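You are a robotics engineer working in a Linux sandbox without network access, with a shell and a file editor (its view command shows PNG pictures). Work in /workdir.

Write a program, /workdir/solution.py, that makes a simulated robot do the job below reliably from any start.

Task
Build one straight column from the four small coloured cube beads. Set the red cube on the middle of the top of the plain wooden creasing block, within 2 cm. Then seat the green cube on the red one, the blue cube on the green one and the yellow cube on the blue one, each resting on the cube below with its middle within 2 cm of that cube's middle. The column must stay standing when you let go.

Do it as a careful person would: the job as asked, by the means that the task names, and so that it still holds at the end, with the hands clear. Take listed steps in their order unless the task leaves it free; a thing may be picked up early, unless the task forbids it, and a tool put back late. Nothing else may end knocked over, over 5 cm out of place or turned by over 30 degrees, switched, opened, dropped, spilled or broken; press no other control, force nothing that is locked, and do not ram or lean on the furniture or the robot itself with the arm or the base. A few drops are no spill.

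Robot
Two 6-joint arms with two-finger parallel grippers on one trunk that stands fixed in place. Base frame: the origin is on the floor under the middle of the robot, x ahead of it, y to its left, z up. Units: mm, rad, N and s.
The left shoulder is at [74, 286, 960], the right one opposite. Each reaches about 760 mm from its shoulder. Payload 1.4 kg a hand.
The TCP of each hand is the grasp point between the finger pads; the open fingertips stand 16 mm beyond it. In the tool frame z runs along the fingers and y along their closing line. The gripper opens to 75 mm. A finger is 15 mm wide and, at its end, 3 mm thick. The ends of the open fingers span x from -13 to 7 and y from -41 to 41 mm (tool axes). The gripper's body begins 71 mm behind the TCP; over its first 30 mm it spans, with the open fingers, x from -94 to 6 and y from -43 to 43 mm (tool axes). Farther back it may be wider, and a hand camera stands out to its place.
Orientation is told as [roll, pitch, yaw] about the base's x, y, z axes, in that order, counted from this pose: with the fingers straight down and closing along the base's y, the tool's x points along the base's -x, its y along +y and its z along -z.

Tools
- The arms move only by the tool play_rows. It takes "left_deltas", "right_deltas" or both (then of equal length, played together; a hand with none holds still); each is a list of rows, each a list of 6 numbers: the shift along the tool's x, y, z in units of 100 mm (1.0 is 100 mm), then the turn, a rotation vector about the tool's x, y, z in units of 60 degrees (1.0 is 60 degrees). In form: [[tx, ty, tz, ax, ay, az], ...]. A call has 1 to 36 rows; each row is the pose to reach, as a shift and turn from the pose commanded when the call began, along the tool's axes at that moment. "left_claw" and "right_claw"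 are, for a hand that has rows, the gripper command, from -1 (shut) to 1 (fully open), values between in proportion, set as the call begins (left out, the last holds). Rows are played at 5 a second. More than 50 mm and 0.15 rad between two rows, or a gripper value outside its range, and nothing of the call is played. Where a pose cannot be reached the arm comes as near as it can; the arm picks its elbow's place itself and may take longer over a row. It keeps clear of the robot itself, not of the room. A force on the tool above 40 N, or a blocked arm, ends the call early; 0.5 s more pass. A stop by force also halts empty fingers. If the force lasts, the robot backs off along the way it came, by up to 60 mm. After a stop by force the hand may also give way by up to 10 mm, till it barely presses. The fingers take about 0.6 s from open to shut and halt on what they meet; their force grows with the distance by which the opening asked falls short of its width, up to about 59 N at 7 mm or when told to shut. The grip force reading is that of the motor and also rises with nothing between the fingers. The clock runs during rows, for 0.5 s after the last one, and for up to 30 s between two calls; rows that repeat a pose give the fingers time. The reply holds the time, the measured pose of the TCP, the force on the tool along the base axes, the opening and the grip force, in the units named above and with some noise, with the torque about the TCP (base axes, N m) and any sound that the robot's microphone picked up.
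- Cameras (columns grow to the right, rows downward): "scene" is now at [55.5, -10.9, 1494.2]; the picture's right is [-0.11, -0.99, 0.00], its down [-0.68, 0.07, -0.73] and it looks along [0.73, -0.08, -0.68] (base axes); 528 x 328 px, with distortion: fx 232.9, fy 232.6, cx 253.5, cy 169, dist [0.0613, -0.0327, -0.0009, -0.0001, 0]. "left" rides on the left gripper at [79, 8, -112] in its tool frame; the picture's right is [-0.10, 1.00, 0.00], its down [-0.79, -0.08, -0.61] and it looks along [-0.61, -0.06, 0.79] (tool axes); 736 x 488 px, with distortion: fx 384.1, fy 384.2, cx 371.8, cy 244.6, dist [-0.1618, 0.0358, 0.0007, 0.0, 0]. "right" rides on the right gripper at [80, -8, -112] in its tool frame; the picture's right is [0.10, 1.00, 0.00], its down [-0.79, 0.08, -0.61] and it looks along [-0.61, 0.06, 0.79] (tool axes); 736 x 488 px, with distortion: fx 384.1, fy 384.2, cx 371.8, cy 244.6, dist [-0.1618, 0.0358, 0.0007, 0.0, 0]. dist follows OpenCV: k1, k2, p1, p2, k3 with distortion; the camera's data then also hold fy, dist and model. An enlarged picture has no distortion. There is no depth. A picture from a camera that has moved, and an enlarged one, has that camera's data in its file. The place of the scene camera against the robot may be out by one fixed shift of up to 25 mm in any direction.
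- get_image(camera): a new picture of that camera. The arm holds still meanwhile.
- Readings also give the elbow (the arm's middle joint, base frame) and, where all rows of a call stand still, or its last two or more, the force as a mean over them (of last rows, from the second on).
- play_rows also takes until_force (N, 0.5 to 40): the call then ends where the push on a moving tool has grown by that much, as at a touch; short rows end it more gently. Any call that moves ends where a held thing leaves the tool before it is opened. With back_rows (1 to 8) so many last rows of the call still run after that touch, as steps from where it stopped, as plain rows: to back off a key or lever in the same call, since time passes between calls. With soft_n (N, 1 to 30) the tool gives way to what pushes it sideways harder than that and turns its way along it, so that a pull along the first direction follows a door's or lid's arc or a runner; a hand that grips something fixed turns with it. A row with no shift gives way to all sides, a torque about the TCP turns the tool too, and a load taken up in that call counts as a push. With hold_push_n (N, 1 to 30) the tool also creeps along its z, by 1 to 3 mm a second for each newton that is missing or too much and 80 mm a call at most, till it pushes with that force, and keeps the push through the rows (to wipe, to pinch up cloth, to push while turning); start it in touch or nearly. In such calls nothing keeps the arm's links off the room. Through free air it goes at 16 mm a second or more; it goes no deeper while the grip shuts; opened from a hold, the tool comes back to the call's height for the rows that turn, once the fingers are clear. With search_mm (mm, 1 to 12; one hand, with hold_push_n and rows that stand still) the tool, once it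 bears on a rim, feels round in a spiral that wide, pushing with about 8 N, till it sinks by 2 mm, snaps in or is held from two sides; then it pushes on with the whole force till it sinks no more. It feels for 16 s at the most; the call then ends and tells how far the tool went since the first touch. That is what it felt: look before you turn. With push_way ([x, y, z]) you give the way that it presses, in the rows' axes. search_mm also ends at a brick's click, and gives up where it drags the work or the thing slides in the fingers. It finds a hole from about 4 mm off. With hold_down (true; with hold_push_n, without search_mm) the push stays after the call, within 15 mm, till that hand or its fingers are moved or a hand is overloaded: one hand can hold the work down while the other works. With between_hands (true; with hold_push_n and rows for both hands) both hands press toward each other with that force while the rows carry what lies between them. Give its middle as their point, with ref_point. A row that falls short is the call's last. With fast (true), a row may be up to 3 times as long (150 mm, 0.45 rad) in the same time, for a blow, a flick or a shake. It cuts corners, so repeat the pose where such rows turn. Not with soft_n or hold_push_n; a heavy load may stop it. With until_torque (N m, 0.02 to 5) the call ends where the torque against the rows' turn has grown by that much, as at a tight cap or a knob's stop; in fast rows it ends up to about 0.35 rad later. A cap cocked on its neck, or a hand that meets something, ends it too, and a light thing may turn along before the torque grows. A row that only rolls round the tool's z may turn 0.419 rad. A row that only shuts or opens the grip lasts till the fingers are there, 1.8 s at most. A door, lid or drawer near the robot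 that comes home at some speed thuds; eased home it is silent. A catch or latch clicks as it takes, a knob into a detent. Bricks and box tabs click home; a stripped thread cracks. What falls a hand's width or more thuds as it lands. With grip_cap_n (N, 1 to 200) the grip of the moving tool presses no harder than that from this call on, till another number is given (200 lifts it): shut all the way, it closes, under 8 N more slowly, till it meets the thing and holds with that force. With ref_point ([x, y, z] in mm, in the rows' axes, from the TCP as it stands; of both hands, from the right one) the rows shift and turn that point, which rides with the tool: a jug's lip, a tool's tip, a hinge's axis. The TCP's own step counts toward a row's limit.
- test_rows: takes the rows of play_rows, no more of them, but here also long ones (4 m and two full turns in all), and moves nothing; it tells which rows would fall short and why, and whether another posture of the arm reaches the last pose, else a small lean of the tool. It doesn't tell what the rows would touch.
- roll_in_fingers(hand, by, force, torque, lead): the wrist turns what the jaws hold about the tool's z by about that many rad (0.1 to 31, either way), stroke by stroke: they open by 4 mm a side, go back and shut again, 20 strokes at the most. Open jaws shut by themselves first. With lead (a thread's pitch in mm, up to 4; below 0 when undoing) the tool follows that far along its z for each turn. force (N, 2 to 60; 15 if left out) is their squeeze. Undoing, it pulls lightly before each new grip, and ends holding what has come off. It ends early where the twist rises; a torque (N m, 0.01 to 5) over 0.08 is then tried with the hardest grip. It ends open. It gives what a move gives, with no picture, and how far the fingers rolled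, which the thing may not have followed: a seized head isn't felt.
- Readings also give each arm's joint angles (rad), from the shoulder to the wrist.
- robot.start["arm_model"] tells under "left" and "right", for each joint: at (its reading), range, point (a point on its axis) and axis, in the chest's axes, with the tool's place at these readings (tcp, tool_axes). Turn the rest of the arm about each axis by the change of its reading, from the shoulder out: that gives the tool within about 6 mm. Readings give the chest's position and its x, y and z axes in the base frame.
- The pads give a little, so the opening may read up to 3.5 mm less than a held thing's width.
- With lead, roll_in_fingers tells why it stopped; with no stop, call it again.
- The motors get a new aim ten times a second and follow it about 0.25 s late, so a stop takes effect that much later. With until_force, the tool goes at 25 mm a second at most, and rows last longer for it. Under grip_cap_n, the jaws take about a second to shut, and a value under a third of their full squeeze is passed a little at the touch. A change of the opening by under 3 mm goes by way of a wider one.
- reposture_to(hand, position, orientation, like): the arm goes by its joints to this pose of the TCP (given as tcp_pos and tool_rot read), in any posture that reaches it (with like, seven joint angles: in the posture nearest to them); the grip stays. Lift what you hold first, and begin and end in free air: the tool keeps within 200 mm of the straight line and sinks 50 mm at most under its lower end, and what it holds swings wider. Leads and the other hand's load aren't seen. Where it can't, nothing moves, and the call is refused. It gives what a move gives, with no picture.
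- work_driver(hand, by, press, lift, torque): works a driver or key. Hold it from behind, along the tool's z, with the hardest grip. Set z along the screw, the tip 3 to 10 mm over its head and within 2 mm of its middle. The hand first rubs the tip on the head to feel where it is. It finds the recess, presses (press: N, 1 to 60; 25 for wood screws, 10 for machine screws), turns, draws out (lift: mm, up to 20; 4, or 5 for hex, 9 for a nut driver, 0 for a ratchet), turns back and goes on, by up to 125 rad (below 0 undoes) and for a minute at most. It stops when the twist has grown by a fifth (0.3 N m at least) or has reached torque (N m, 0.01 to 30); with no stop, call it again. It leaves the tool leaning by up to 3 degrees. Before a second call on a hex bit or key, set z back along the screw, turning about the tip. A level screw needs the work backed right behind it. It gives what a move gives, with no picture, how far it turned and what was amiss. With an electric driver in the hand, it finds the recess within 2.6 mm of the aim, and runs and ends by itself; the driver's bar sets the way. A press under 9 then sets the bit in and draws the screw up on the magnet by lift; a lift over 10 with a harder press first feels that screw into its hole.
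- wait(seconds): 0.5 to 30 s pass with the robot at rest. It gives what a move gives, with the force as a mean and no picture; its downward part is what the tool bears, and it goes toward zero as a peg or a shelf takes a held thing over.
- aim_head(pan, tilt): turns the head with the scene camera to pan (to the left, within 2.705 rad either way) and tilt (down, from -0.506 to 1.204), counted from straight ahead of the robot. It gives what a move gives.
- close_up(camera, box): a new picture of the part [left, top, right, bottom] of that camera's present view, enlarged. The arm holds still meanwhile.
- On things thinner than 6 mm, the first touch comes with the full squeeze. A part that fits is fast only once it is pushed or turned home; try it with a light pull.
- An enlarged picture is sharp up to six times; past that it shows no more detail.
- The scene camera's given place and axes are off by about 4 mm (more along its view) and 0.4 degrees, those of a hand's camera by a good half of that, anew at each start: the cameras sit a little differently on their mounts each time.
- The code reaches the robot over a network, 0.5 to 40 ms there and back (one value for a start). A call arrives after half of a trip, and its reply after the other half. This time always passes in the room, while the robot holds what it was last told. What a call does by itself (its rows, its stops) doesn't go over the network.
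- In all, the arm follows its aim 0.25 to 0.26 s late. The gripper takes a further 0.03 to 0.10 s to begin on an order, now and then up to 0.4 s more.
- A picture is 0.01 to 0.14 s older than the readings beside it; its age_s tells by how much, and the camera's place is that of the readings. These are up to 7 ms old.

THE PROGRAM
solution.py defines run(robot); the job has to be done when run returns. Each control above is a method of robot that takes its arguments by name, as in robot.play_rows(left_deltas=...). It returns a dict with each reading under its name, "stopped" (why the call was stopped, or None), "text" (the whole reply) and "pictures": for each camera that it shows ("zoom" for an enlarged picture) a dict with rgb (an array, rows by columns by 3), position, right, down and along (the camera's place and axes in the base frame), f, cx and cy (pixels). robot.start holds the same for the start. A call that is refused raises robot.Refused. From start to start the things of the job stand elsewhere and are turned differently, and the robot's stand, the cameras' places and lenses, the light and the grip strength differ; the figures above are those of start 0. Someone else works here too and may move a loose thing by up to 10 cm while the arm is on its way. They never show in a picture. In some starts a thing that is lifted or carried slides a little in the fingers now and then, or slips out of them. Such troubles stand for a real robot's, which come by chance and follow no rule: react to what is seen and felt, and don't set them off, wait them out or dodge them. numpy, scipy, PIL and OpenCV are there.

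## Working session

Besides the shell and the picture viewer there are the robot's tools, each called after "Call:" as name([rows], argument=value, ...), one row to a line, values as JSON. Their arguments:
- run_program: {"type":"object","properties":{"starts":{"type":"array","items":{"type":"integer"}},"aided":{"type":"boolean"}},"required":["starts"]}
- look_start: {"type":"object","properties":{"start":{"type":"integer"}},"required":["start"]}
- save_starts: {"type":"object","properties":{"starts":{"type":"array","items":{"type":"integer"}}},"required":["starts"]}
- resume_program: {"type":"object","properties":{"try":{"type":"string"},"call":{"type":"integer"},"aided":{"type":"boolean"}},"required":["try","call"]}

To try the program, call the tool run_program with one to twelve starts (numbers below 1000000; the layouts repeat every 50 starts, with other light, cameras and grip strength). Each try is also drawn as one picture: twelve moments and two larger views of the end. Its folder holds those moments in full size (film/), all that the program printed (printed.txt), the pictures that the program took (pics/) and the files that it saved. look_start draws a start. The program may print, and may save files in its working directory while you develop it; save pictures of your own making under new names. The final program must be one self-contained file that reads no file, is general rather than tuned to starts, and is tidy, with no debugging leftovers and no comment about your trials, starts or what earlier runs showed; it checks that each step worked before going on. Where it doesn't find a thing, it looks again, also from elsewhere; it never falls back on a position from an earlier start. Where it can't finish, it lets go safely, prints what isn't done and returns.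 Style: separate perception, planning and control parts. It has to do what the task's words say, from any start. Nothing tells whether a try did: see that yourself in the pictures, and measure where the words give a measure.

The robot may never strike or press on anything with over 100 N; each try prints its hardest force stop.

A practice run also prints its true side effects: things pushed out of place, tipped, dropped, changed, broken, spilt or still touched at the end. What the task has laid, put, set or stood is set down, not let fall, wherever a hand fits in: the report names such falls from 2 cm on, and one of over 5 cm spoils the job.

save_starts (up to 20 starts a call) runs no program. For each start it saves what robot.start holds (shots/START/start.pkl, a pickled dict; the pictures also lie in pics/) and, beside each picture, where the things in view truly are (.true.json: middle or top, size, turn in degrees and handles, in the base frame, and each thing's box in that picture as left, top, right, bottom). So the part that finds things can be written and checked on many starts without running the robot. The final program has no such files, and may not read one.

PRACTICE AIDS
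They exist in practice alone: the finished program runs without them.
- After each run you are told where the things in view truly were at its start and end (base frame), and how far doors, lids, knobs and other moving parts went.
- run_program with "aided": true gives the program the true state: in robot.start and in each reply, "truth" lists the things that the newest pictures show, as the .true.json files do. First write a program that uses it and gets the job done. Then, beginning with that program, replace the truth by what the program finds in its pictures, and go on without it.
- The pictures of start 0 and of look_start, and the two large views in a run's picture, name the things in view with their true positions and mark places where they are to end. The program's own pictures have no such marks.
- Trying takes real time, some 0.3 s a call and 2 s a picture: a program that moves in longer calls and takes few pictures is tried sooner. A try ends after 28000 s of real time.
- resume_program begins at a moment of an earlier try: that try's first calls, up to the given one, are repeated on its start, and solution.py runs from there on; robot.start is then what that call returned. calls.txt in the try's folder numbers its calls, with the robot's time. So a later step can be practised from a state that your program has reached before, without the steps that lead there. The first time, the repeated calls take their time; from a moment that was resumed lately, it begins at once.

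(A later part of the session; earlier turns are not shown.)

```bash
cd /workdir && cat src/e_control.py
```

```text
# ============================================================================== control

class Setback(Exception):
    """A step did not work out; the desk has to be looked over again."""


class Missing(Setback):
    """A thing of the job is in the view of no camera."""


def close_up(robot, name, lens, camera, points):
    """An enlarged picture of the part of a camera's view that holds the points."""
    local = carry(inverse(camera), points)
    local[:, 2] = np.maximum(local[:, 2], 0.7 * np.abs(local[:, :2]).max(axis=1))
    pixels = cv2.projectPoints(local, np.zeros(3), np.zeros(3), lens_matrix(lens),
                               np.asarray(lens.get("dist", np.zeros(5)), float))[0][:, 0]
    full = np.array(lens["rgb"].shape[1::-1], float)
    size = full * np.clip((np.ptp(pixels, axis=0) / full).max(), 1 / 6, 0.98)
    corner = np.clip((pixels.min(axis=0) + pixels.max(axis=0) - size) / 2, 0, full - size)
    box = [int(round(value)) for value in (*corner, *(corner + size))]
    return robot.close_up(camera=name, box=box)["pictures"]["zoom"]


class DeadBands:
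    """Friction holds each joint until its command has run ahead; this tracks by how much it has."""

    USUAL = np.array([0.005, 0.011, 0.006, 0.005, 0.003, 0.003])

    def __init__(self):
        self.half_width = self.USUAL
        self.lead = np.zeros(6)

    def update(self, asked, moved):
        lead = self.lead + asked - moved
        sliding = np.abs(moved) > 0.0035
        way = np.where(sliding, np.sign(moved), np.sign(lead))
        if np.abs(asked).max() > 0.25:
            self.half_width = self.USUAL
        else:
            at_edge = np.where(sliding, way * self.lead < 0, way * lead > self.half_width)
            found = np.where(at_edge, (self.half_width + way * lead) / 2, self.half_width)
            self.half_width = np.clip(found, 0.5 * self.USUAL, 2.0 * self.USUAL)
        self.lead = np.where(sliding, way * self.half_width, np.clip(lead, -self.half_width, self.half_width))

    def slack(self, step):
        """What has to be added to a step of the joints for them to carry it out."""
        return (np.sign(step) * self.half_width - self.lead) * np.clip(np.abs(step) / 0.002 - 0.5, 0, 1)


class Hand:
    """One arm with its gripper and camera. All poses are as this arm's readings have them."""

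    def __init__(self, robot, side):
        self.robot, self.side = robot, side
        self.arm = Arm(robot.start, side)
        self.read(robot.start)
        self.command = self.tool
        self.lens = robot.start["pictures"][side]
        self.mount = inverse(self.tool) @ camera_pose(self.lens)
        self.tip = pose(None, FINGERTIP)
        self.calibrated = False
        self.bands = DeadBands()
        self.sag = 20.0                 # how much lower than its readings the hand was last found to be
        self.held = None                # the fit of the held bead, in the grip frame

    def read(self, reply):
        rotation = Rotation.from_euler("xyz", reply[self.side + "_tool_rot"]).as_matrix()
        self.tool = pose(rotation @ FINGERS_DOWN, reply[self.side + "_tcp_pos"])
        self.joints = np.array(reply[self.side + "_joint angles"])[Arm.JOINTS]
        self.gap = reply[self.side + "_finger_gap"]

    @property
    def grip(self):
        return self.tool @ self.tip

    @property
    def aim(self):
        return self.command @ self.tip

    # ---- moving

    def rows_along(self, path):
        steps = [inverse(self.command) @ grip @ inverse(self.tip) for grip in path]
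        rows = [np.r_[step[:3, 3] / 100, turn_vector(step[:3, :3]) * 3 / np.pi].tolist() for step in steps]
        return {self.side + "_deltas": rows}

    def reaches(self, grip):
        """Whether the robot's own test lets the hand come down to a grip frame, and a little beyond."""
        path = [self.arm.drawn_in(shifted(grip, shift), 8.0) for shift in ([0, 0, 65.0], [-8.0, 0, -12.0])]
        return "fall short" not in self.robot.test_rows(**self.rows_along(path))["text"]

    def play(self, path, gap=None, **options):
        """Command a row for each grip frame of the path; returns why the arm was stopped, if it was."""
        if gap is not None:
            options[self.side + "_claw"] = 2 * gap / FULL_GAP - 1
        reply = self.robot.play_rows(**self.rows_along(path), **options)
        before, asked = self.joints, self.joint_step(self.aim, path[-1])
        self.read(reply)
        self.bands.update(asked, self.joints - before)
        self.command = pose(turn(turn_vector(path[-1][:3, :3])), path[-1][:3, 3]) @ inverse(self.tip)
        if reply["stopped"]:
            self.command = self.tool
        return reply["stopped"]

    def jacobian(self):
        return self.arm.forward(self.joints[None])[1]

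    def joint_step(self, start, end):
        return Arm.joint_steps(self.jacobian(), start[None], end[None])[0][0]

    def move(self, goal, gap=None, stride=24.0, spare=3.0):
        """Go straight to a grip frame at about stride mm a row, starting and ending gently.

        A nearly stretched arm sways, so there it goes slower and is given time to settle.
        """
        goal = self.arm.drawn_in(goal, spare)
        for _ in range(2):
            bends = [self.arm.elbow_bend(grip) for grip in (self.aim, goal)]
            rows = max(np.linalg.norm((goal - self.aim)[:3, 3]) / stride, angle_between(self.aim, goal) / 0.08,
                       abs(bends[1] - bends[0]) / (0.06 * min(bends) + 0.03))
            rest = 1 if bends[1] > 0.75 else 5
            rows = int(np.clip(np.ceil(rows) + 1, 2, 36 - rest))
            parts = 0.5 - 0.5 * np.cos(np.pi * np.arange(1, rows + 1) / rows)
            stopped = self.play([blend(self.aim, goal, part) for part in parts] + [goal] * rest, gap)
            if stopped:
                raise Setback(f"the {self.side} arm was stopped: {stopped}")
            if np.linalg.norm((self.aim - self.grip)[:3, 3]) < 40.0:
                return
            self.command = self.tool
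        raise Setback(f"the {self.side} arm fell short of its goal")

    def nudge(self, goal, take_up_slack=True):
        """Move by what is missing to a nearby grip frame; joints that turn back get their slack added."""
        extra = self.jacobian()[0] @ self.bands.slack(self.joint_step(self.grip, goal)) * take_up_slack
        self.move(pose(turn(extra[3:]) @ goal[:3, :3] @ self.grip[:3, :3].T @ self.aim[:3, :3],
                       self.aim[:3, 3] + goal[:3, 3] - self.grip[:3, 3] + extra[:3]), stride=6.0)

    def rise_to(self, height, spare=3.0):
        if self.aim[2, 3] < height:
            self.move(shifted(self.aim, UP * (height - self.aim[2, 3])), spare=spare)

    def travel(self, goal, height, gap=None):
        """Go up to that height and over to above the goal."""
        self.rise_to(height, spare=25.0)
        self.move(shifted(goal, UP * (height - goal[2, 3])), gap, spare=25.0)

    def set_gap(self, gap, rows=4, **options):
        self.play([self.aim] * rows, gap, **options)

    def go_to_lookout(self, index):
        """Stand high above the desk; the first lookout is also clear of the scene camera's view."""
        x, y, z, heading, lean = LOOKOUTS[index]
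        mirror = 1 if self.side == "left" else -1
        goal = pose(turn(heading * mirror * UP) @ leaning(lean), [x, y * mirror, z])
        if np.linalg.norm((self.grip - goal)[:3, 3]) > 30.0:
            self.rise_to(DESK_HEIGHT + 180.0, spare=25.0)
            self.move(goal)

    def descend(self, measure, tolerance, clearance):
        """Bring a frame that rides with the hand down on a target; measure() gives both anew.

        It has arrived within tolerance sideways and clearance above, or where it no longer goes down.
        """
        unanswered, meant = 0.0, np.inf
        for _ in range(30):
            tolerance += 0.03
            riding, target = measure()
            *aside, height = carry(inverse(target), riding[:3, 3])
            askew = np.arccos(min(riding[:3, 2] @ target[:3, 2], 1.0)) > 0.09
            low = height < 4.0
            unanswered = max(unanswered + height - meant, 0.0) if low and meant < 4.0 else 0.0
            in_line = np.hypot(*aside) < (1.6 * tolerance if low else tolerance + 0.25 * height)
            if not in_line or (askew and height < 15.0):
                meant = np.clip(height, 18.0 if askew else 7.0, 25.0)
            elif height - clearance <= unanswered / 3.5:
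                return
            else:
                meant = 0.45 * height - 0.3 - 0.3 * unanswered
            goal = stacked(target, meant)
            if height < min(2.0, meant):
                goal = shifted(riding, (meant - height) * target[:3, 2])
            elif height < 12.0:
                goal = pose(riding[:3, :3], goal[:3, 3])
            self.nudge(goal @ inverse(riding) @ self.grip, take_up_slack=not low or meant > height)
        raise Setback(f"the {self.side} hand did not settle on its target")

    def lower_to_desk(self):
        """Go down in short steps until the hand no longer follows."""
        heights = [self.grip[2, 3]]
        while len(heights) < 4 or heights[-4] - heights[-1] > 3.0:
            self.move(shifted(self.aim, -3.0 * UP))
            heights.append(self.grip[2, 3])

    def take_up(self, bead):
        """Shut the fingers on a bead, which as a rule turns it flat against them, and lift it."""
        held = inverse(self.grip) @ bead.pose
        self.held = bead._replace(pose=held)
        self.set_gap(0.0, rows=7, grip_cap_n=12.0)
        self.rise_to(self.grip[2, 3] + 30.0)
        if self.gap < BEAD_SIZE + 0.8:
            held = held @ upright([0, 0, 0], wrapped(np.arctan2(held[1, 1], held[1, 0]), np.pi / 2))
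        self.held = bead._replace(pose=shifted(held, [0.0, -held[1, 3], 0.0]))

    def let_go(self):
        self.set_gap(WORKING_GAP)
        self.held = None
        self.rise_to(self.grip[2, 3] + 35.0)

    # ---- looking

    def look(self, points):
        view = View(close_up(self.robot, self.side, self.lens, self.tool @ self.mount, points))
        self.tool = view.camera @ inverse(self.mount)
        return view

    def look_at(self, solid, frame, margin):
        ways = np.vstack([np.eye(3), -np.eye(3)])
        return self.look(np.vstack([carry(frame, solid.points) + margin * way for way in ways]))

    def calibrate(self):
        """Measure where the fully open fingertips lie in front of the camera."""
        view = self.look(carry(self.grip, [(0, y, z) for y in (-50, 50) for z in (-25, 20)]))
        fit = fit_fingertips(view, self.grip, self.gap)
        if fit.support > 0.6:
            self.tip = pose(None, carry(inverse(self.tool), fit.pose[:3, 3]))
            self.calibrated = True

    def shadow(self, view, with_bead=True):
        """Mask of what the fingers and a held bead cover."""
        mask = view.silhouette(fingers_solid(self.gap), self.grip, grow=0.7)
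        if self.held and with_bead:
            mask |= view.silhouette(self.held.solid, self.grip @ self.held.pose, grow=0.7)
        return mask

    def find(self, colour, shapes, guess, leeway, swivels):
        """Fit a thing that should lie within leeway mm of the guess, first roughly, then enlarged."""
        view = self.look_at(shapes[0], guess, leeway)
        guesses = [(shapes[0], guess @ upright([0, 0, 0], swivel)) for swivel in swivels]
        fit = fit_solid(view, colour, guesses, leeway / 3, 0.05, 0.2, self.shadow(view))
        view = self.look_at(fit.solid, fit.pose, 8.0)
        guesses = [(shape, fit.pose) for shape in shapes]
        fit = fit_solid(view, colour, guesses, 6.0, 0.05, 0.1, self.shadow(view))
        if fit.support < 0.45:
            raise Setback(f"nothing {colour} of the right shape is where it was seen")
        return fit

    def follow(self, colour, known):
        """Fit a thing again after a small move."""
        view = self.look_at(known.solid, known.pose, 6.0)
        fit = fit_solid(view, colour, [(known.solid, known.pose)], 3.0, 0.015, 0.02, self.shadow(view))
        if fit.support < 0.4:
            return self.find(colour, [known.solid], known.pose, 15.0, (0.0, -0.4, 0.4))
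        return fit

    def has_bead(self):
        return self.held is not None and 6.0 < self.gap < 19.0

    def check_held(self, colour):
        """Fit the bead in the fingers again, since it may have slid."""
        if not self.has_bead():
            raise Setback(f"the {colour} bead is not in the fingers")
        view = self.look_at(BEAD, self.grip @ self.held.pose, 8.0)
        hidden = self.shadow(view, with_bead=False)
        solid, guess = self.held.solid, self.grip @ self.held.pose
        fit = fit_solid(view, colour, [(solid, guess)], 2.0, 0.04, 0.04, hidden)
        if fit.support < 0.75:
            guesses = [(solid, pose(turn(angle * self.grip[:3, 1]) @ guess[:3, :3], guess[:3, 3]))
                       for angle in np.linspace(-0.5, 0.5, 5)]
            other = fit_solid(view, colour, guesses, 4.0, 0.15, 0.15, hidden)
            fit = other if other.support > fit.support + 0.05 else fit
        self.held = fit._replace(pose=inverse(self.grip) @ fit.pose)
        if fit.support < 0.35:
            raise Setback(f"the {colour} bead cannot be made out in the fingers")


class Stacker:
    """Looks the desk over, moves one bead, checks the result, and so on until the column stands."""

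    def __init__(self, robot):
        self.robot = robot
        self.hands = {side: Hand(robot, side) for side in SIDES}
        self.arms = [hand.arm for hand in self.hands.values()]
        self.scene = None
        self.built = 0
        self.moving = None              # the colour of the bead that is being moved
        self.doubted = {colour: [] for colour in ORDER}     # where each bead was sought in vain
        self.failed = []                # the grasps that were tried since a bead was last lifted

    def park(self):
        for hand in self.hands.values():
            hand.go_to_lookout(0)

    def scene_view(self):
        self.robot.aim_head(pan=0.0, tilt=1.0)
        lens = self.robot.get_image(camera="scene")["pictures"]["scene"]
        low, high = WORK_AREA.min(axis=0), WORK_AREA.max(axis=0)
        tiles = []
        for x in ((0.0, 0.47), (0.42, 1.0)):
            for y in ((0.0, 0.51), (0.49, 1.0)):
                corners = [low + (high - low) * [a, b, 0] + z * UP for a in x for b in y for z in (0, 70)]
                tiles.append(close_up(self.robot, "scene", lens, camera_pose(lens), corners))
        return View(stitch(tiles))

    def search(self, seek):
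        """What seek(view) first finds in the hand cameras' views from their lookouts, or None."""
        for index in range(len(LOOKOUTS)):
            for side, hand in self.hands.items():
                hand.go_to_lookout(index)
                found = seek(View(self.robot.get_image(camera=side)["pictures"][side]))
                hand.go_to_lookout(0)
                if found is not None:
                    return found
        return None

    def survey(self):
        self.park()
        view = self.scene_view()
        block = find_block(view)
        block = self.search(find_block) if block is None else block
        if block is None:
            raise Missing("the block is not to be seen")
        self.scene = scene = Scene(view, block, self.built, self.doubted)
        self.built = len(scene.column)
        for colour in ORDER[self.built:self.built + 1]:
            if colour not in scene.loose and self.search(lambda other: scene.add_bead(
                    other, colour, likeliest(other, spot_beads(other, colour), self.doubted[colour]))) is None:
                raise Missing(f"the {colour} bead is not to be seen")

    def first_in_reach(self, grasps):
        for grasp in grasps:
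            if self.hands[grasp.side].reaches(grasp.grip):
                return grasp
        raise Setback(f"no way to hold the {self.moving} bead is in reach")

    def pick(self, grasp, seat):
        colour, hand = self.moving, self.hands[grasp.side]
        seen = self.scene.loose[colour]
        self.failed.append(grasp)
        hand.travel(grasp.grip, DESK_HEIGHT + 130.0, WORKING_GAP if hand.calibrated else FULL_GAP)
        if not hand.calibrated:
            hand.calibrate()
        hand.move(shifted(grasp.grip, 65.0 * UP), WORKING_GAP, spare=15.0)
        self.doubted[colour].append(seen[:3, 3])
        bead = hand.find(colour, BEAD_LIES, shifted(seen, hand.sag * UP), 45.0, (0.0, -0.5, 0.5))
        self.doubted[colour].pop()
        offset = bead.pose[:3, 3] - seen[:3, 3]
        hand.sag = offset[2]
        picks = rank_picks([hand.arm], self.scene, colour, bead.pose, seat, self.failed[:-1], offset)
        held = inverse(self.first_in_reach(picks).grip) @ bead.pose
        hand.nudge(stacked(bead.pose, 45.0) @ inverse(held))

        def measure():
            nonlocal bead
            bead = hand.follow(colour, bead)
            return hand.grip @ held, bead.pose

        hand.descend(measure, tolerance=1.4, clearance=1.2)
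        hand.take_up(bead)
        hand.check_held(colour)
        self.failed = []

    def bring(self, hand, spot, held, hover):
        """Carry the bead, as low as is safe, to so many mm above a spot."""
        obstacles = self.scene.obstacles(self.moving, with_block=False)
        goal = self.first_in_reach(rank_grasps(hand.arm, obstacles, spot, held, 1.0)).grip
        start = shifted(hand.grip, -hand.sag * UP)
        height = clear_height(self.scene.obstacles(self.moving), start, goal, max(goal[2, 3] + hover, start[2, 3]))
        hand.travel(goal, height + hand.sag)
        hand.move(shifted(goal, (hover + hand.sag) * UP))

    def stack(self, hand):
        colour, scene = self.moving, self.scene
        seat = scene.seat()

        def check_held():
            hand.check_held(colour)
            if not 0.1 < lean_of(inverse(hand.held.pose)) < 1.02:
                raise Setback(f"the {colour} bead has turned in the fingers")

        check_held()
        self.bring(hand, seat, hand.held.pose, 38.0)
        check_held()
        if scene.column:
            below, rise = ORDER[self.built - 1], BEAD_SIZE
            base = hand.find(below, BEAD_LIES, shifted(scene.column[-1], hand.sag * UP), 45.0, (0.0, -0.5, 0.5))
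        else:
            below, rise = "wood", BEAD_SIZE / 2
            base = hand.find(below, [BLOCK], shifted(scene.block, hand.sag * UP), 45.0, (0.0, np.pi))
        offset = stacked(base.pose, rise)[:3, 3] - seat[:3, 3]
        hand.sag = offset[2]
        grasp = self.first_in_reach(rank_grasps(hand.arm, scene.obstacles(colour, with_block=False),
                                                stacked(base.pose, rise), hand.held.pose, 1.0, offset))
        resting = inverse(base.pose) @ grasp.grip @ hand.held.pose
        hand.nudge(stacked(base.pose @ resting, 35.0) @ inverse(hand.held.pose))

        def measure():
            nonlocal base
            check_held()
            base = hand.follow(below, base)
            return hand.grip @ hand.held.pose, base.pose @ resting

        hand.descend(measure, tolerance=0.8 if scene.column else 1.2, clearance=0.8)
        bead = hand.held._replace(pose=hand.grip @ hand.held.pose)
        hand.let_go()
        bead = hand.follow(colour, bead)
        view = hand.look_at(base.solid, base.pose, 8.0)
        hidden = hand.shadow(view) | view.silhouette(bead.solid, bead.pose, grow=0.7)
        base = fit_solid(view, below, [(base.solid, base.pose)], 4.0, 0.03, 0.03, hidden)
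        self.check_seat(carry(inverse(base.pose @ resting), bead.pose[:3, 3]))

    def check_seat(self, error):
        if np.hypot(*error[:2]) > (2.3 if self.built else 4.0) or abs(error[2]) > 4.0:
            raise Setback(f"the {self.moving} bead does not sit well")
        self.built += 1

    def empty_hands(self):
        """Set a bead that is still held on a free part of the desk."""
        for hand in self.hands.values():
            if hand.held:
                hand.set_gap(None)
            if hand.has_bead():
                lean = np.clip(lean_of(hand.grip), LEANS[0], LEANS[-2])
                self.bring(hand, free_spot(self.arms, self.scene, self.moving), hold(lean), 25.0)
                hand.lower_to_desk()
                hand.let_go()
            elif hand.held:
                hand.held = None
                hand.rise_to(hand.grip[2, 3] + 35.0)

    def advance(self):
        """Take up one bead, and seat it on the column if it is the next and that can be done well."""
        scene = self.scene
        strays = scene.in_the_way()
        self.moving = colour = strays[0] if strays else ORDER[self.built]
        seat = scene.seat()
        fetch, direct = (self.first_in_reach(rank_picks(self.arms, scene, colour, scene.loose[colour],
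                                                        goal, self.failed)) for goal in (None, seat))
        if strays or fetch.cost + 4.0 < direct.cost:
            self.pick(fetch, None)
        else:
            self.pick(direct, seat)
            self.stack(self.hands[direct.side])

    def work(self, attempts=24):
        """Tell whether the whole column was seen to stand; the last rounds only clear the hands."""
        searches = 0
        for attempt in range(attempts + 3):
            try:
                self.empty_hands()
                self.survey()
                if self.built == len(ORDER) or attempt >= attempts:
                    return self.built == len(ORDER)
                self.advance()
            except (Setback, self.robot.Refused) as setback:
                searches += isinstance(setback, Missing)
                print(f"Setback: {setback}.")
                if searches == 3:
                    break
        return False


def run(robot):
    stacker = Stacker(robot)
    if stacker.work():
        print("The column of four beads stands on the block.")
    elif stacker.built < len(ORDER):
        print("Not done: the column lacks", ", ".join(ORDER[stacker.built:]))
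    else:
        print("Not done: the last check of the column.")
```

```bash
cd /workdir && cat dev/debug.py dev/x4.py dev/sum.py dev/show.py dev/ed.py dev/mk.py; ls runs; ls runs/020*
```

```text
# ---- development tracing
import pickle, time, traceback, builtins
np.set_printoptions(linewidth=200, suppress=True, precision=1)
_LOG = []
_OUT = []
def _t(*a): _OUT.append(' '.join(map(str, a)))
def print(*a): _t(*a); builtins.print(*a)
def _pic(view): return dict(rgb=view.rgb.astype(np.uint8), f=view.focal, cx=view.centre[0], cy=view.centre[1], position=view.eye, right=view.camera[:3,0], down=view.camera[:3,1], along=view.camera[:3,2])
def _wrap():
    g = globals()
    real_fit = g['fit_solid']
    def fit_solid(view, colour, guesses, shift, tilt, swivel, hidden=None):
        f = real_fit(view, colour, guesses, shift, tilt, swivel, hidden)
        gs = guesses[0][1]
        k = BEAD_LIES.index(f.solid) if f.solid in BEAD_LIES else -1
        _t(f"    fit#{len(_LOG)} {colour} k{k} sup {f.support:.2f} at {f.pose[:3,3]} d {f.pose[:3,3]-gs[:3,3]} tilt {np.degrees(f.pose[:2,2])} drot {np.degrees(turn_vector(f.pose[:3,:3]@gs[:3,:3].T))} f{view.focal:.0f}")
        _LOG.append(dict(view=_pic(view), colour=colour, guesses=[(BEAD_LIES.index(s) if s in BEAD_LIES else -1, p) for s, p in guesses], spread=(shift, tilt, swivel), hidden=None if hidden is None else np.packbits(hidden), fit=(k, f.pose, f.support)))
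        return f
    g['fit_solid'] = fit_solid
    real_play = Hand.play
    def play(self, path, gap=None, **o):
        b = self.grip; ok = 'EXC'
        try:
            ok = real_play(self, path, gap, **o)
            return ok
        finally:
            _t(f"  {self.side} n{len(path)} at {self.grip[:3,3]} moved {self.grip[:3,3]-b[:3,3]} lag {self.grip[:3,3]-path[-1][:3,3]} lean {np.degrees(lean_of(self.grip)):.0f} gap {self.gap} F {_F.get(self.side)} hw {(1000*self.bands.half_width[:4]).round().astype(int)} ld {(1000*self.bands.lead[:4]).round().astype(int)} sp {self.arm.spare_reach(self.aim):.0f} {'SHORT' if ok or np.linalg.norm(self.grip[:3,3]-path[-1][:3,3])>30 else ''}")
    Hand.play = play
    real_desc = Hand.descend
    def descend(self, measure, *a, **k):
        def m():
            r, t = measure()
            _t(f"  > error {carry(inverse(t), r[:3,3])} rot {np.degrees(turn_vector(t[:3,:3].T@r[:3,:3]))}")
            return r, t
        return real_desc(self, m, *a, **k)
    Hand.descend = descend
    real_take = Hand.take_up
    def take_up(self, bead):
        _t('take'); real_take(self, bead); _t('taken', self.gap)
    Hand.take_up = take_up
    real_cal = Hand.calibrate
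    def calibrate(self):
        real_cal(self); _t('calibrate', self.side, self.calibrated, self.tip[:3,3]-FINGERTIP)
    Hand.calibrate = calibrate
    real_seat = Stacker.check_seat
    def check_seat(self, error):
        _t('seated', self.moving, error); return real_seat(self, error)
    Stacker.check_seat = check_seat
    real_rank = g['rank_picks']; _P = {}
    def rank_picks(arms, scene, colour, bead, seat, failed, *a):
        r = real_rank(arms, scene, colour, bead, seat, failed, *a); _P.update(r=r, bead=bead, seat=seat, a=a); return r
    g['rank_picks'] = rank_picks
    real_first = Stacker.first_in_reach
    def first_in_reach(self, grasps):
        p = real_first(self, grasps); k = [q is p for q in grasps].index(True)
        if k: _t('VETO', k)
        if grasps is _P.get('r'):
            arm = self.hands[p.side].arm; h = np.arctan2(-p.grip[0,1], p.grip[1,1]); bead = _P['bead']
            _t(f"plan {self.moving} {'direct' if _P['seat'] is not None else 'fetch'} {p.side} cost {p.cost:.1f} radial {arm.distance(bead[:3,3]):.0f} lean {np.degrees(np.arccos(-p.grip[2,2])):.0f} swing {np.degrees(wrapped(h-arm.bearing(bead[:3,3]))):.0f} skew {np.degrees(wrapped(h-heading_of(bead),np.pi/2)):.0f} {_P['a']}")
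        return p
    Stacker.first_in_reach = first_in_reach
    real_view = Stacker.scene_view
    def scene_view(self):
        view = real_view(self)
        _LOG.append(dict(view=_pic(view), colour='scene', built=self.built))
        return view
    Stacker.scene_view = scene_view
    real_survey = Stacker.survey
    def survey(self):
        n = len(_LOG)
        real_survey(self); s = self.scene
        _t(f'SURVEY#{n} block', s.block[:2,3], round(np.degrees(heading_of(s.block))), 'column', len(s.column), [c[:2,3] for c in s.column[-1:]], 'loose', {c: p[:3,3].round().tolist() for c, p in s.loose.items()})
    Stacker.survey = survey
    real_run = g['run']
    _F = {}
    def run(robot):
        class Spy:
            start = robot.start; Refused = robot.Refused; n = 0
            def __getattr__(self, name):
                def call(**k):
                    Spy.n += 1
                    r = getattr(robot, name)(**k)
                    for s in SIDES:
                        if s + '_contact_force' in r: _F[s] = np.round(r[s + '_contact_force'])
                    if r.get('stopped'): _t('STOPPED call', Spy.n, r['stopped'])
                    if name == 'aim_head': _t('call', Spy.n, 't', r.get('time_s'))
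                    extra = [l for l in r['text'].split('\n') if 'sound' in l.lower() or 'heard' in l.lower()]
                    if extra: _t('SOUND call', Spy.n, extra)
                    return r
                return call
        try:
            real_run(Spy())
        except Exception:
            print(traceback.format_exc())
        for e in _LOG: e['view']['rgb'] = cv2.imencode('.jpg', e['view']['rgb'], [1, 97, cv2.IMWRITE_JPEG_SAMPLING_FACTOR, cv2.IMWRITE_JPEG_SAMPLING_FACTOR_444])[1]
        pickle.dump(_LOG, open('log.pkl', 'wb'))
        open('trace.txt', 'w').write('\n'.join(_OUT) + '\n')
    g['run'] = run
_wrap()


_V = [0]
_work = Stacker.work
def work(self):
    for k in range(13):
        _V[0] = k % 2
        self.built = min(self.built, 3)
        ok = _work(self, 6)
    return ok
Stacker.work = work
_let = Hand.let_go
def let_go(self):
    _t('variant', _V[0])
    if _V[0]: self.set_gap(0.0, rows=3, grip_cap_n=1.5)
    _let(self)
Hand.let_go = let_go
import sys,glob,re
for d in sorted(sum((glob.glob(f'/workdir/runs/{a}*') for a in sys.argv[1:]),[])):
    try: L=open(d+'/trace.txt').read().split('\n')
    except Exception: continue
    print('==',d.split('/')[-1]);steps=0;low=[];plan='';last='';out=[];fm=0
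    for l in L:
        if l.startswith('  > error'): steps+=1;last=l[10:l.index(']')+1];continue
        m=re.match(r'    fit#(\d+) (\w+) k\S+ sup (\S+)',l)
        if m:
            if float(m[3])<.7: low.append(f'#{m[1]}{m[2][0]}{m[3][1:]}')
            continue
        if l.startswith('  left') or l.startswith('  right'):
            if 'SHORT' in l: out.append('SHORT')
            continue
        if l.startswith('plan') and 'array' in l:
            w=l.split();out.append(f"{w[1]} {'F/' if w[2][0]=='f' else ''}{w[3][0]} c{w[5]} r{w[7]} l{w[9]} sw{w[11]} sk{w[13]} off{[round(float(x)) for x in re.findall(r'-?[0-9]+[.]?[0-9]*',l[l.index('array'):])]}")
        elif l.startswith('seated'): out.append(f'seat {steps} {" ".join(last.split())}->{" ".join(l.split()[2:])}');steps=0
        elif l.startswith('VETO'): out.append(l)
        elif l=='take': out.append(f'pick {steps} {" ".join(last.split())}');steps=0
        elif l.startswith('taken'): out[-1]+=' g'+l.split()[1]
        elif l.startswith('calibrate') and 'False' in l: out.append('UNCAL')
        elif l.startswith(('Setback','STOPPED','SOUND','Not','Trace')): out.append((f'({steps} steps) ' if steps else '')+'!'+l[:110]);steps=0
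        elif l.startswith('SURVEY'):
            if out: print('  ',' | '.join(out),' '.join(low[:8]))
            out=[];low=[]
    if out: print('  ',' | '.join(out),' '.join(low[:8]))
from lib import *
def load(d):
    log=pickle.load(open(glob.glob(f'/workdir/runs/{d}*/log.pkl')[0],'rb'));return log
def view_of(e):
    p=dict(e['view']);p['rgb']=cv2.imdecode(p['rgb'],1);return View(p)
def solid_of(k): return BLOCK if k<0 else BEAD_LIES[k]
def hidden_of(e,v): return None if e['hidden'] is None else np.unpackbits(e['hidden'])[:v.size.prod()].reshape(v.size[::-1])>0
if __name__=='__main__':
    log=load(sys.argv[1]);ims=[]
    for i in map(int,sys.argv[2:]):
        e=log[i];v=view_of(e)
        if e['colour']=='scene':
            B=find_block(v);im=draw(v,[(BLOCK,B)],size=(552,366)) if B is not None else draw(v,[],size=(552,366))
            ims.append(im)
            if B is not None: im=cv2.resize(cv2.getRectSubPix(v.rgb.astype(np.uint8),(138,92),tuple(map(float,v.project(B[:3,3]+[0,0,15])))),(552,366),interpolation=cv2.INTER_CUBIC)
        else:
            im=draw(v,[(solid_of(e['fit'][0]),e['fit'][1])],size=(552,366))
            cv2.putText(im,f"{i} {e['colour']} {e['fit'][2]:.2f}",(5,20),0,.6,(255,255,255),2)
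        ims.append(im)
    sheet(ims,min(4,len(ims)))
def sub(path, old, new):
    p='/workdir/src/'+path;s=open(p).read()
    assert s.count(old)==1,(s.count(old),old)
    open(p,'w').write(s.replace(old,new))
def between(path, a, b, new):
    p='/workdir/src/'+path;s=open(p).read()
    assert s.count(a)==1,(s.count(a),a)
    i=s.index(a);j=s.index(b,i) if b else len(s)
    open(p,'w').write(s[:i]+new+s[j:])
"""mk.py START FILE...: build solution.py for resume experiments (START's pictures and model are embedded)."""
import pickle,glob,sys,numpy as np
from lib import *
s=pickle.load(open(f'/workdir/shots/{sys.argv[1]}/start.pkl','rb'))
d={'arm_model':s['arm_model'],'chest position':s['chest position'],'lens':{},'mount':{}}
for side in SIDES:
    p=s['pictures'][side];d['lens'][side]={k:(v if k!='rgb' else v.shape) for k,v in p.items()}
    T=pose(Rotation.from_euler('xyz',s[side+'_tool_rot']).as_matrix()@FINGERS_DOWN,s[side+'_tcp_pos']);d['mount'][side]=inverse(T)@camera_pose(p)
src=''.join(open(f).read() for f in sorted(glob.glob('/workdir/src/*.py')))
tail='''
import pickle
_D=pickle.loads(%r)
_inner_run=run
def run(robot):
    st=dict(robot.start); st['arm_model']=_D['arm_model']; st['chest position']=_D['chest position']; st['pictures']={}
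    for side in SIDES:
        T=pose(Rotation.from_euler('xyz',st[side+'_tool_rot']).as_matrix()@FINGERS_DOWN,st[side+'_tcp_pos'])@_D['mount'][side]
        st['pictures'][side]=dict(_D['lens'][side],rgb=np.zeros(_D['lens'][side]['rgb']),position=T[:3,3],right=T[:3,0],down=T[:3,1],along=T[:3,2])
    class R:
        start=st
        def __getattr__(self,n): return getattr(robot,n)
    _inner_run(R())
'''%pickle.dumps(d)
open('/workdir/solution.py','w').write(src+''.join(open('/workdir/dev/'+f).read() for f in sys.argv[2:])+tail)
003_start0
004_start0
005_start0
006_start0
007_start14
007_start15
007_start21
007_start22
007_start23
007_start29
007_start30
007_start33
007_start36
007_start39
007_start4
007_start9
008_start0
008_start12
008_start25
009_start39
010_start29
010_start36
010_start39
010_start4
011_start39
011_start4
012_start39
012_start4
013_start4
014_start0
014_start14
014_start22
014_start33
015_start22
016_start22
017_start0
017_start22
017_start7
018_start55
018_start59
018_start65
018_start70
018_start71
018_start73
018_start76
018_start79
018_start80
018_start86
019_start80
020_start76
020_start80
runs/020_start76:
calls.txt
film
film.png
log.pkl
pics
printed.txt
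solution.py
trace.txt

runs/020_start80:
calls.txt
film
film.png
log.pkl
pics
printed.txt
solution.py
trace.txt
```

```bash
cd /workdir && python3 dev/sum.py 020 | cut -c1-260 | head -80
```

```text
== 020_start76
   red l c0.9 r331 l17 sw-11 sk-0 off[-7, -10, -4] | pick 5 [ 0.5 -0.2 1.2] g11.5 | seat 6 [0. 1.4 0.3]->[0.2 1.5 0.5] 
   green l c3.2 r620 l46 sw30 sk15 off[-6, -1, -8] | pick 7 [ 0.1 0.4 -1.1] g11.3 | seat 11 [ 0.5 -0.2 0.7]->[0.8 1.4 0.5] 
   blue l c1.2 r418 l19 sw-35 sk-0 off[-1, 3, -1] | pick 11 [ 0.3 -0.6 1.5] g11.5 | seat 11 [0.7 1.6 0.7]->[0.7 1.4 0.6] 
   yellow l c1.1 r477 l17 sw29 sk-0 off[-5, 2, -2] | pick 8 [-1.3 1. -1. ] g11.9 | seat 6 [-0.5 0.3 0.2]->[-0.7 0.3 0.5] 
   yellow F/l c4.0 r459 l17 sw32 sk-0 off[-29, -6, 35] | pick 5 [0.2 0.8 0.6] g11.5 
   green F/r c3.5 r553 l36 sw-37 sk-0 off[-4, -13, 17] | pick 6 [-0.6 0.6 1.7] g11.3 
   red l c4.0 r460 l17 sw32 sk-0 off[-7, -2, -2] | pick 9 [0.4 0.2 1.4] g11.6 | seat 6 [-1.5 0.9 0.5]->[-1.7 0.9 0.7] 
   green r c1.2 r366 l30 sw-26 sk0 off[3, -14, 0] | pick 5 [-1.5 -1.8 0.4] g11.3 | seat 8 [-0.1 1.2 2.1]->[1. 1.9 0.5] 
   blue r c1.7 r416 l30 sw-28 sk0 off[20, 22, -1] | pick 6 [-0.2 -0.2 0.2] g11.9 | seat 10 [0.8 0.6 1.7]->[2.3 0.9 0.3] | !Setback: the blue bead does not sit well. 
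   !Setback: nothing blue of the right shape is where it was seen. | !Setback: the blue bead is not to be seen. | !Setback: the blue bead is not to be seen. | !Setback: the blue bead is not to be seen. #261b.03 #262b.02
   !Setback: nothing blue of the right shape is where it was seen. #267b.03 #268b.02
   !Setback: nothing blue of the right shape is where it was seen. | !Setback: the blue bead is not to be seen. | !Setback: the blue bead is not to be seen. | !Setback: the blue bead is not to be seen. | !Setback: the blue bead is not to be seen. | !Setback: t
   blue r c2.9 r559 l46 sw61 sk-7 off[13, 42, 46] | pick 4 [-2.1 -0.4 -2.3] g11.7 | seat 7 [ 0.3 -0.4 -0.1]->[ 0.5 -1.8 0.4] #282b.62
   yellow F/l c4.4 r460 l17 sw48 sk-0 off[-29, -7, 35] | pick 8 [ 0.5 -0.6 1.8] g11.3 
   blue F/l c4.9 r459 l17 sw49 sk-0 off[-22, -6, 23] | pick 6 [-0.8 -0. 0.4] g11.8 
   red l c4.5 r459 l17 sw32 sk-0 off[-8, -2, -2] | pick 5 [-0.9 1. 0.2] g11.5 | seat 7 [-1. 0.9 0.3]->[-1.1 0.9 0.5] | !Setback: the green bead is not to be seen. | !Setback: the green bead is not to be seen. | !Setback: the green bead is not to be seen. | !Se
== 020_start80
   red r c2.1 r497 l40 sw64 sk0 off[1, 12, -5] | pick 8 [-1.4 -0.3 1.2] g11.5 | seat 6 [-0.6 -0.6 0. ]->[-1.2 -0.9 0.5] #3r.50 #6r.44 #7r.44 #8r.46 #9r.48 #10r.45
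   green r c0.9 r501 l19 sw40 sk-0 off[-3, 6, -5] | pick 5 [-1.1 0.7 0.7] g11.9 | seat 5 [-0.5 -0.1 0.5]->[-0.6 -0.1 0.7] 
   VETO 1 | VETO 1 | VETO 2 | blue r c1.1 r214 l19 sw48 sk-0 off[-1, 10, -6] | pick 5 [ 0.7 -1.1 1. ] g11.2 | seat 9 [-0.8 -0.7 0.5]->[-1.2 -0.8 0.6] 
   yellow r c0.6 r482 l18 sw-18 sk-0 off[-12, 7, -5] | pick 6 [-0.3 1.5 -0.9] g11.5 | seat 5 [0.5 1.2 0.8]->[1.7 0.8 0.7] 
   red l c131.8 r788 l47 sw-7 sk7 off[11, 8, 38] | !STOPPED call 278 stopped in row 11 (left hand): the force on the tool passed its limit at 40 N (the readings a | SHORT | !Setback: the left arm was stopped: stopped in row 11 (left hand): the force on the too
   SHORT | red l c96.7 r750 l45 sw-2 sk15 off[-27, 10, 45] | !STOPPED call 297 stopped in row 12 (left hand): the force on the tool passed its limit at 40 N (the readings a | SHORT | !Setback: the left arm was stopped: stopped in row 12 (left hand): the force 
   SHORT | SHORT | red l c91.9 r758 l47 sw-6 sk-8 off[-21, 12, 50] | !STOPPED call 315 stopped in row 13 (left hand): the force on the tool passed its limit at 40 N (the readings a | SHORT | !Setback: the left arm was stopped: stopped in row 13 (left hand): th
   red l c101.1 r749 l44 sw-2 sk-23 off[-28, 2, 47] | !STOPPED call 333 stopped in row 13 (left hand): the force on the tool passed its limit at 40 N (the readings a | SHORT | !Setback: the left arm was stopped: stopped in row 13 (left hand): the force on the 
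   red l c58.9 r776 l63 sw-7 sk-15 off[-3, -8, 43] | SHORT | (1 steps) !STOPPED call 353 stopped in row 8 (left hand): the force on the tool passed its limit at 40 N (the readings ar | SHORT | !Setback: the left arm was stopped: stopped in row 8 (left hand): t
   !Setback: nothing red of the right shape is where it was seen. #132r.12 #133r.13
   red l c104.4 r751 l44 sw-1 sk22 off[-29, -4, 45] | !STOPPED call 394 stopped in row 9 (left hand): the force on the tool passed its limit at 40 N (the readings ar | SHORT | !Setback: the left arm was stopped: stopped in row 9 (left hand): the force on the t
   SHORT | red l c98.9 r760 l48 sw-7 sk7 off[-16, 3, 49] | !STOPPED call 412 stopped in row 10 (left hand): the force on the tool passed its limit at 40 N (the readings a | SHORT | !Setback: the left arm was stopped: stopped in row 10 (left hand): the force on
   !Setback: nothing red of the right shape is where it was seen. | !Setback: the red bead is not to be seen. #142r.49 #143r.42
   !Setback: nothing red of the right shape is where it was seen. | !Setback: the red bead is not to be seen. | !Setback: the red bead is not to be seen. | !Setback: the red bead is not to be seen. | !Setback: the red bead is not to be seen. | !Setback: the re
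```

```bash
cd /workdir && grep -E "SURVEY|plan|Setback|STOPPED|seated|variant" runs/020_start80/trace.txt | cut -c1-230 | sed -n 18,42p; echo; grep -E "SURVEY|Setback|STOPPED|seated|variant" runs/020_start76/trace.txt | cut -c1-230 | uniq | head -50
```

```text
seated blue [-1.2 -0.8  0.6]
SURVEY#88 block [336.9 -99.3] 31 column 3 [array([336.9, -99.7])] loose {'yellow': [553.0, -274.0, 746.0]}
plan yellow fetch right cost 0.6 radial 494 lean 20 swing -20 skew -0 ()
plan yellow direct right cost 0.6 radial 494 lean 20 swing -20 skew -0 ()
plan yellow direct right cost 0.6 radial 482 lean 18 swing -18 skew -0 (array([-11.6,   7.1,  -5.2]),)
variant 0
seated yellow [1.7 0.8 0.7]
SURVEY#114 block [336.9 -99.2] 31 column 4 [array([335.6, -98. ])] loose {}
SURVEY#115 block [336.9 -99.2] 31 column 0 [] loose {'yellow': [362.0, -107.0, 746.0], 'red': [833.0, 211.0, 746.0]}
plan red fetch left cost 95.9 radial 778 lean 52 swing -2 skew 37 ()
plan red direct left cost 95.9 radial 778 lean 52 swing -2 skew 37 ()
plan red direct left cost 131.8 radial 788 lean 47 swing -7 skew 7 (array([10.9,  7.9, 38.2]),)
STOPPED call 278 stopped in row 11 (left hand): the force on the tool passed its limit at 40 N (the readings are from after the stop); the commanded pose is now the measured one
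Setback: the left arm was stopped: stopped in row 11 (left hand): the force on the tool passed its limit at 40 N (the readings are from after the stop); the commanded pose is now the measured one.
SURVEY#118 block [336.9 -99.2] 31 column 0 [] loose {'yellow': [362.0, -107.0, 746.0], 'red': [833.0, 211.0, 746.0]}
plan red fetch left cost 95.9 radial 778 lean 52 swing -0 skew 23 ()
plan red direct left cost 95.9 radial 778 lean 52 swing -0 skew 23 ()
plan red direct left cost 96.7 radial 750 lean 45 swing -2 skew 15 (array([-27. ,  10. ,  44.6]),)
STOPPED call 297 stopped in row 12 (left hand): the force on the tool passed its limit at 40 N (the readings are from after the stop); the commanded pose is now the measured one
Setback: the left arm was stopped: stopped in row 12 (left hand): the force on the tool passed its limit at 40 N (the readings are from after the stop); the commanded pose is now the measured one.
SURVEY#121 block [336.9 -99.2] 31 column 0 [] loose {'yellow': [362.0, -107.0, 746.0], 'red': [835.0, 213.0, 746.0]}
plan red fetch left cost 98.5 radial 780 lean 52 swing -1 skew -22 ()
plan red direct left cost 98.5 radial 780 lean 52 swing -1 skew -22 ()
plan red direct left cost 91.9 radial 758 lean 47 swing -6 skew -8 (array([-20.8,  12.4,  50.5]),)
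STOPPED call 315 stopped in row 13 (left hand): the force on the tool passed its limit at 40 N (the readings are from after the stop); the commanded pose is now the measured one

SURVEY#0 block [469.9  79.1] -168 column 0 [] loose {'red': [395.0, 261.0, 746.0], 'green': [619.0, 23.0, 746.0], 'blue': [344.0, -11.0, 746.0], 'yellow': [436.0, -1.0, 746.0]}
variant 0
seated red [0.2 1.5 0.5]
SURVEY#27 block [469.9  79.1] -168 column 1 [array([470.3,  79.4])] loose {'green': [619.0, 23.0, 746.0], 'blue': [344.0, -10.0, 746.0], 'yellow': [436.0, -1.0, 746.0]}
variant 0
seated green [0.8 1.4 0.5]
SURVEY#66 block [470.   79.2] -168 column 2 [array([469.9,  80.4])] loose {'blue': [344.0, -10.0, 746.0], 'yellow': [436.0, -1.0, 746.0]}
variant 0
seated blue [0.7 1.4 0.6]
SURVEY#109 block [470.   79.2] -168 column 3 [array([468.8,  80.8])] loose {'yellow': [436.0, -1.0, 746.0]}
variant 0
seated yellow [-0.7  0.3  0.5]
SURVEY#139 block [470.   79.2] -168 column 4 [array([468.9,  81.1])] loose {}
SURVEY#140 block [470.   79.2] -168 column 0 [] loose {'yellow': [491.0, 84.0, 770.0], 'red': [740.0, 103.0, 746.0]}
variant 1
SURVEY#149 block [470.   79.2] -168 column 0 [] loose {'green': [476.0, 82.0, 770.0], 'yellow': [387.0, -29.0, 746.0], 'red': [740.0, 104.0, 746.0]}
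variant 1
SURVEY#159 block [470.   79.2] -168 column 0 [] loose {'red': [470.0, 79.0, 770.0], 'green': [382.0, -120.0, 746.0], 'yellow': [387.0, -29.0, 746.0]}
variant 1
seated red [-1.7  0.9  0.7]
SURVEY#190 block [470.1  79.2] -168 column 1 [array([470.2,  80.4])] loose {'green': [382.0, -120.0, 746.0], 'yellow': [387.0, -29.0, 746.0]}
variant 1
seated green [1.  1.9 0.5]
SURVEY#221 block [470.2  79.2] -168 column 2 [array([471. ,  82.7])] loose {'yellow': [387.0, -29.0, 746.0], 'blue': [367.0, -65.0, 746.0]}
variant 1
seated blue [2.3 0.9 0.3]
Setback: the blue bead does not sit well.
SURVEY#260 block [470.   79.2] -168 column 2 [array([467.3,  81.2])] loose {'yellow': [495.0, 89.0, 770.0], 'blue': [450.0, 6.0, 746.0]}
Setback: nothing blue of the right shape is where it was seen.
Setback: the blue bead is not to be seen.
SURVEY#266 block [470.   79.2] -168 column 2 [array([467.3,  81.2])] loose {'yellow': [495.0, 89.0, 770.0], 'blue': [450.0, 6.0, 746.0]}
Setback: nothing blue of the right shape is where it was seen.
SURVEY#269 block [470.   79.2] -168 column 2 [array([467.3,  81.2])] loose {'yellow': [495.0, 89.0, 770.0], 'blue': [491.0, -12.0, 746.0]}
Setback: nothing blue of the right shape is where it was seen.
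Setback: the blue bead is not to be seen.
SURVEY#281 block [470.1  79.2] -168 column 2 [array([467.2,  81.2])] loose {'yellow': [495.0, 89.0, 770.0], 'blue': [459.0, 35.0, 746.0]}
variant 1
seated blue [ 0.5 -1.8  0.4]
SURVEY#309 block [470.1  79.2] -168 column 0 [] loose {'yellow': [492.0, 86.0, 770.0], 'red': [742.0, 103.0, 746.0]}
variant 1
SURVEY#321 block [470.1  79.2] -168 column 0 [] loose {'blue': [484.0, 85.0, 770.0], 'yellow': [381.0, -29.0, 746.0], 'red': [742.0, 103.0, 746.0]}
variant 1
SURVEY#331 block [470.2  79.2] -168 column 0 [] loose {'red': [469.0, 80.0, 770.0], 'blue': [495.0, -45.0, 746.0], 'yellow': [381.0, -29.0, 746.0]}
variant 1
seated red [-1.1  0.9  0.5]
Setback: the green bead is not to be seen.
```

View /workdir/runs/020_start80/film.png

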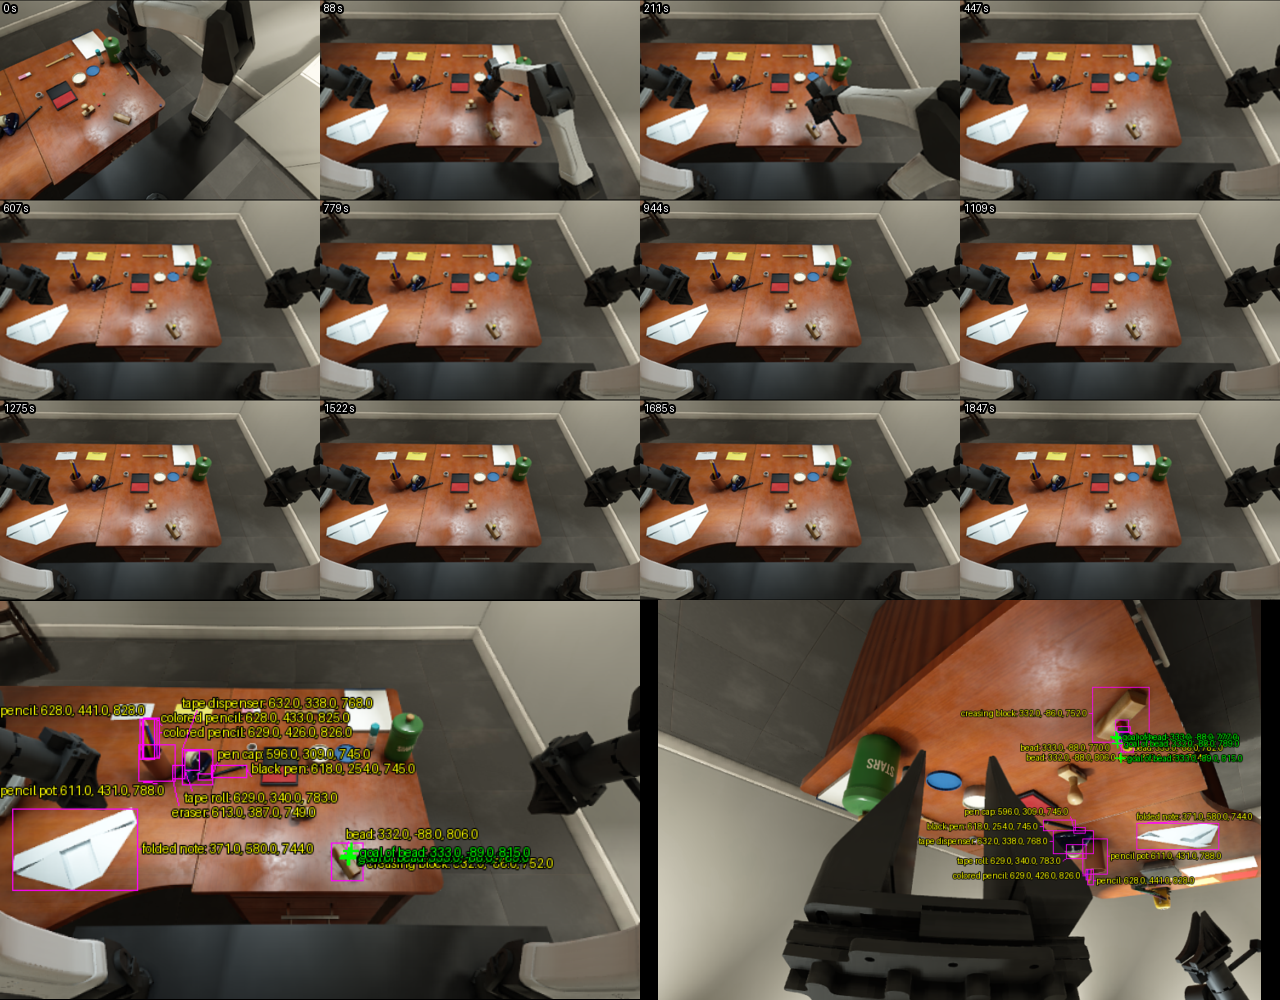

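```bash
cd /workdir/dev && cat lib.py | head -60; grep -nE "fit#(14[1-8]|22[2-4]) " ../runs/020_start76/trace.txt | cut -c1-200; rm -f v.png; python3 show.py 020_start76 140 142 147 149 221 223 260
```

```text
import glob,pickle,sys,time
exec(''.join(open(f).read() for f in sorted(glob.glob('/workdir/src/*.py'))))
np.set_printoptions(linewidth=200,suppress=True,precision=2)
def draw(view,items,crop=None,size=None,gain=1.0):
    k=2;im=cv2.resize(np.clip(view.rgb*gain,0,255).astype(np.uint8),None,fx=k,fy=k,interpolation=cv2.INTER_CUBIC)
    for solid,T in items:
        e,o=solid.edges_seen_from(carry(inverse(T),view.eye),False)
        for a,b in (view.project(carry(T,e))+.5)*k-.5:
            cv2.line(im,tuple((a*16).astype(int)),tuple((b*16).astype(int)),(0,255,255),1,cv2.LINE_AA,4)
    if crop:
        c=np.mean([view.project(carry(T,s.points.mean(0))) for s,T in items],0)*k
        im=cv2.getRectSubPix(im,(crop*k,crop*k),(float(c[0]),float(c[1])))
    if size: im=cv2.resize(im,size,interpolation=cv2.INTER_AREA)
    return im
def sheet(ims,n,name='/workdir/dev/v.png'):
    ims=list(ims)
    while len(ims)%n: ims.append(np.zeros_like(ims[0]))
    cv2.imwrite(name,np.vstack([np.hstack(ims[i:i+n]) for i in range(0,len(ims),n)])[:,:,::-1])
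357:    fit#141 yellow k0 sup 0.93 at [462.2  78.1 804.1] d [-28.8  -6.4  36.2] tilt [ 3.5 -1. ] drot [ 0.8  3.6 -5.2] f842
358:    fit#142 yellow k0 sup 0.88 at [461.9  78.1 804.6] d [-0.2  0.   0.6] tilt [ 3.4 -1.1] drot [ 0.1 -0.1  0.1] f2029
361:    fit#143 yellow k0 sup 0.93 at [461.8  77.8 805.1] d [-0.1 -0.3  0.4] tilt [ 3.3 -1. ] drot [-0.1 -0.1 -0.2] f2183
364:    fit#144 yellow k0 sup 0.92 at [463.2  77.3 804.1] d [ 1.4 -0.5 -1. ] tilt [ 3.4 -0.9] drot [-0.1  0.1 -0.1] f2206
367:    fit#145 yellow k0 sup 0.93 at [465.1  79.1 803.9] d [ 1.9  1.8 -0.2] tilt [ 3.5 -1.1] drot [0.2 0.1 0.4] f2257
370:    fit#146 yellow k0 sup 0.92 at [465.4  79.  804.1] d [ 0.3 -0.1  0.2] tilt [ 3.5 -1.1] drot [ 0.1 -0.1  0.1] f2243
373:    fit#147 yellow k0 sup 0.92 at [465.3  78.7 804. ] d [-0.1 -0.3 -0.1] tilt [ 3.5 -1.1] drot [ 0. -0.  0.] f2271
379:    fit#148 yellow k0 sup 0.88 at [462.7  81.3 824.5] d [1.8 0.  3.3] tilt [ 4.9 -1.5] drot [-0.3 -0.3  0.2] f2269
638:    fit#222 blue k0 sup 0.73 at [385.9 -43.6 746. ] d [18.9 21.5 -5.2] tilt [-0.8  2.8] drot [-2.8 -0.8 -1.7] f775
639:    fit#223 blue k0 sup 0.77 at [387.  -43.1 745. ] d [ 1.1  0.5 -1. ] tilt [-0.3  4.5] drot [-1.7  0.4 -0.4] f2072
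642:    fit#224 blue k0 sup 0.77 at [386.1 -39.7 748.8] d [-0.8  3.4  3.8] tilt [-0.3  4.5] drot [0.  0.  0.3] f2146
```

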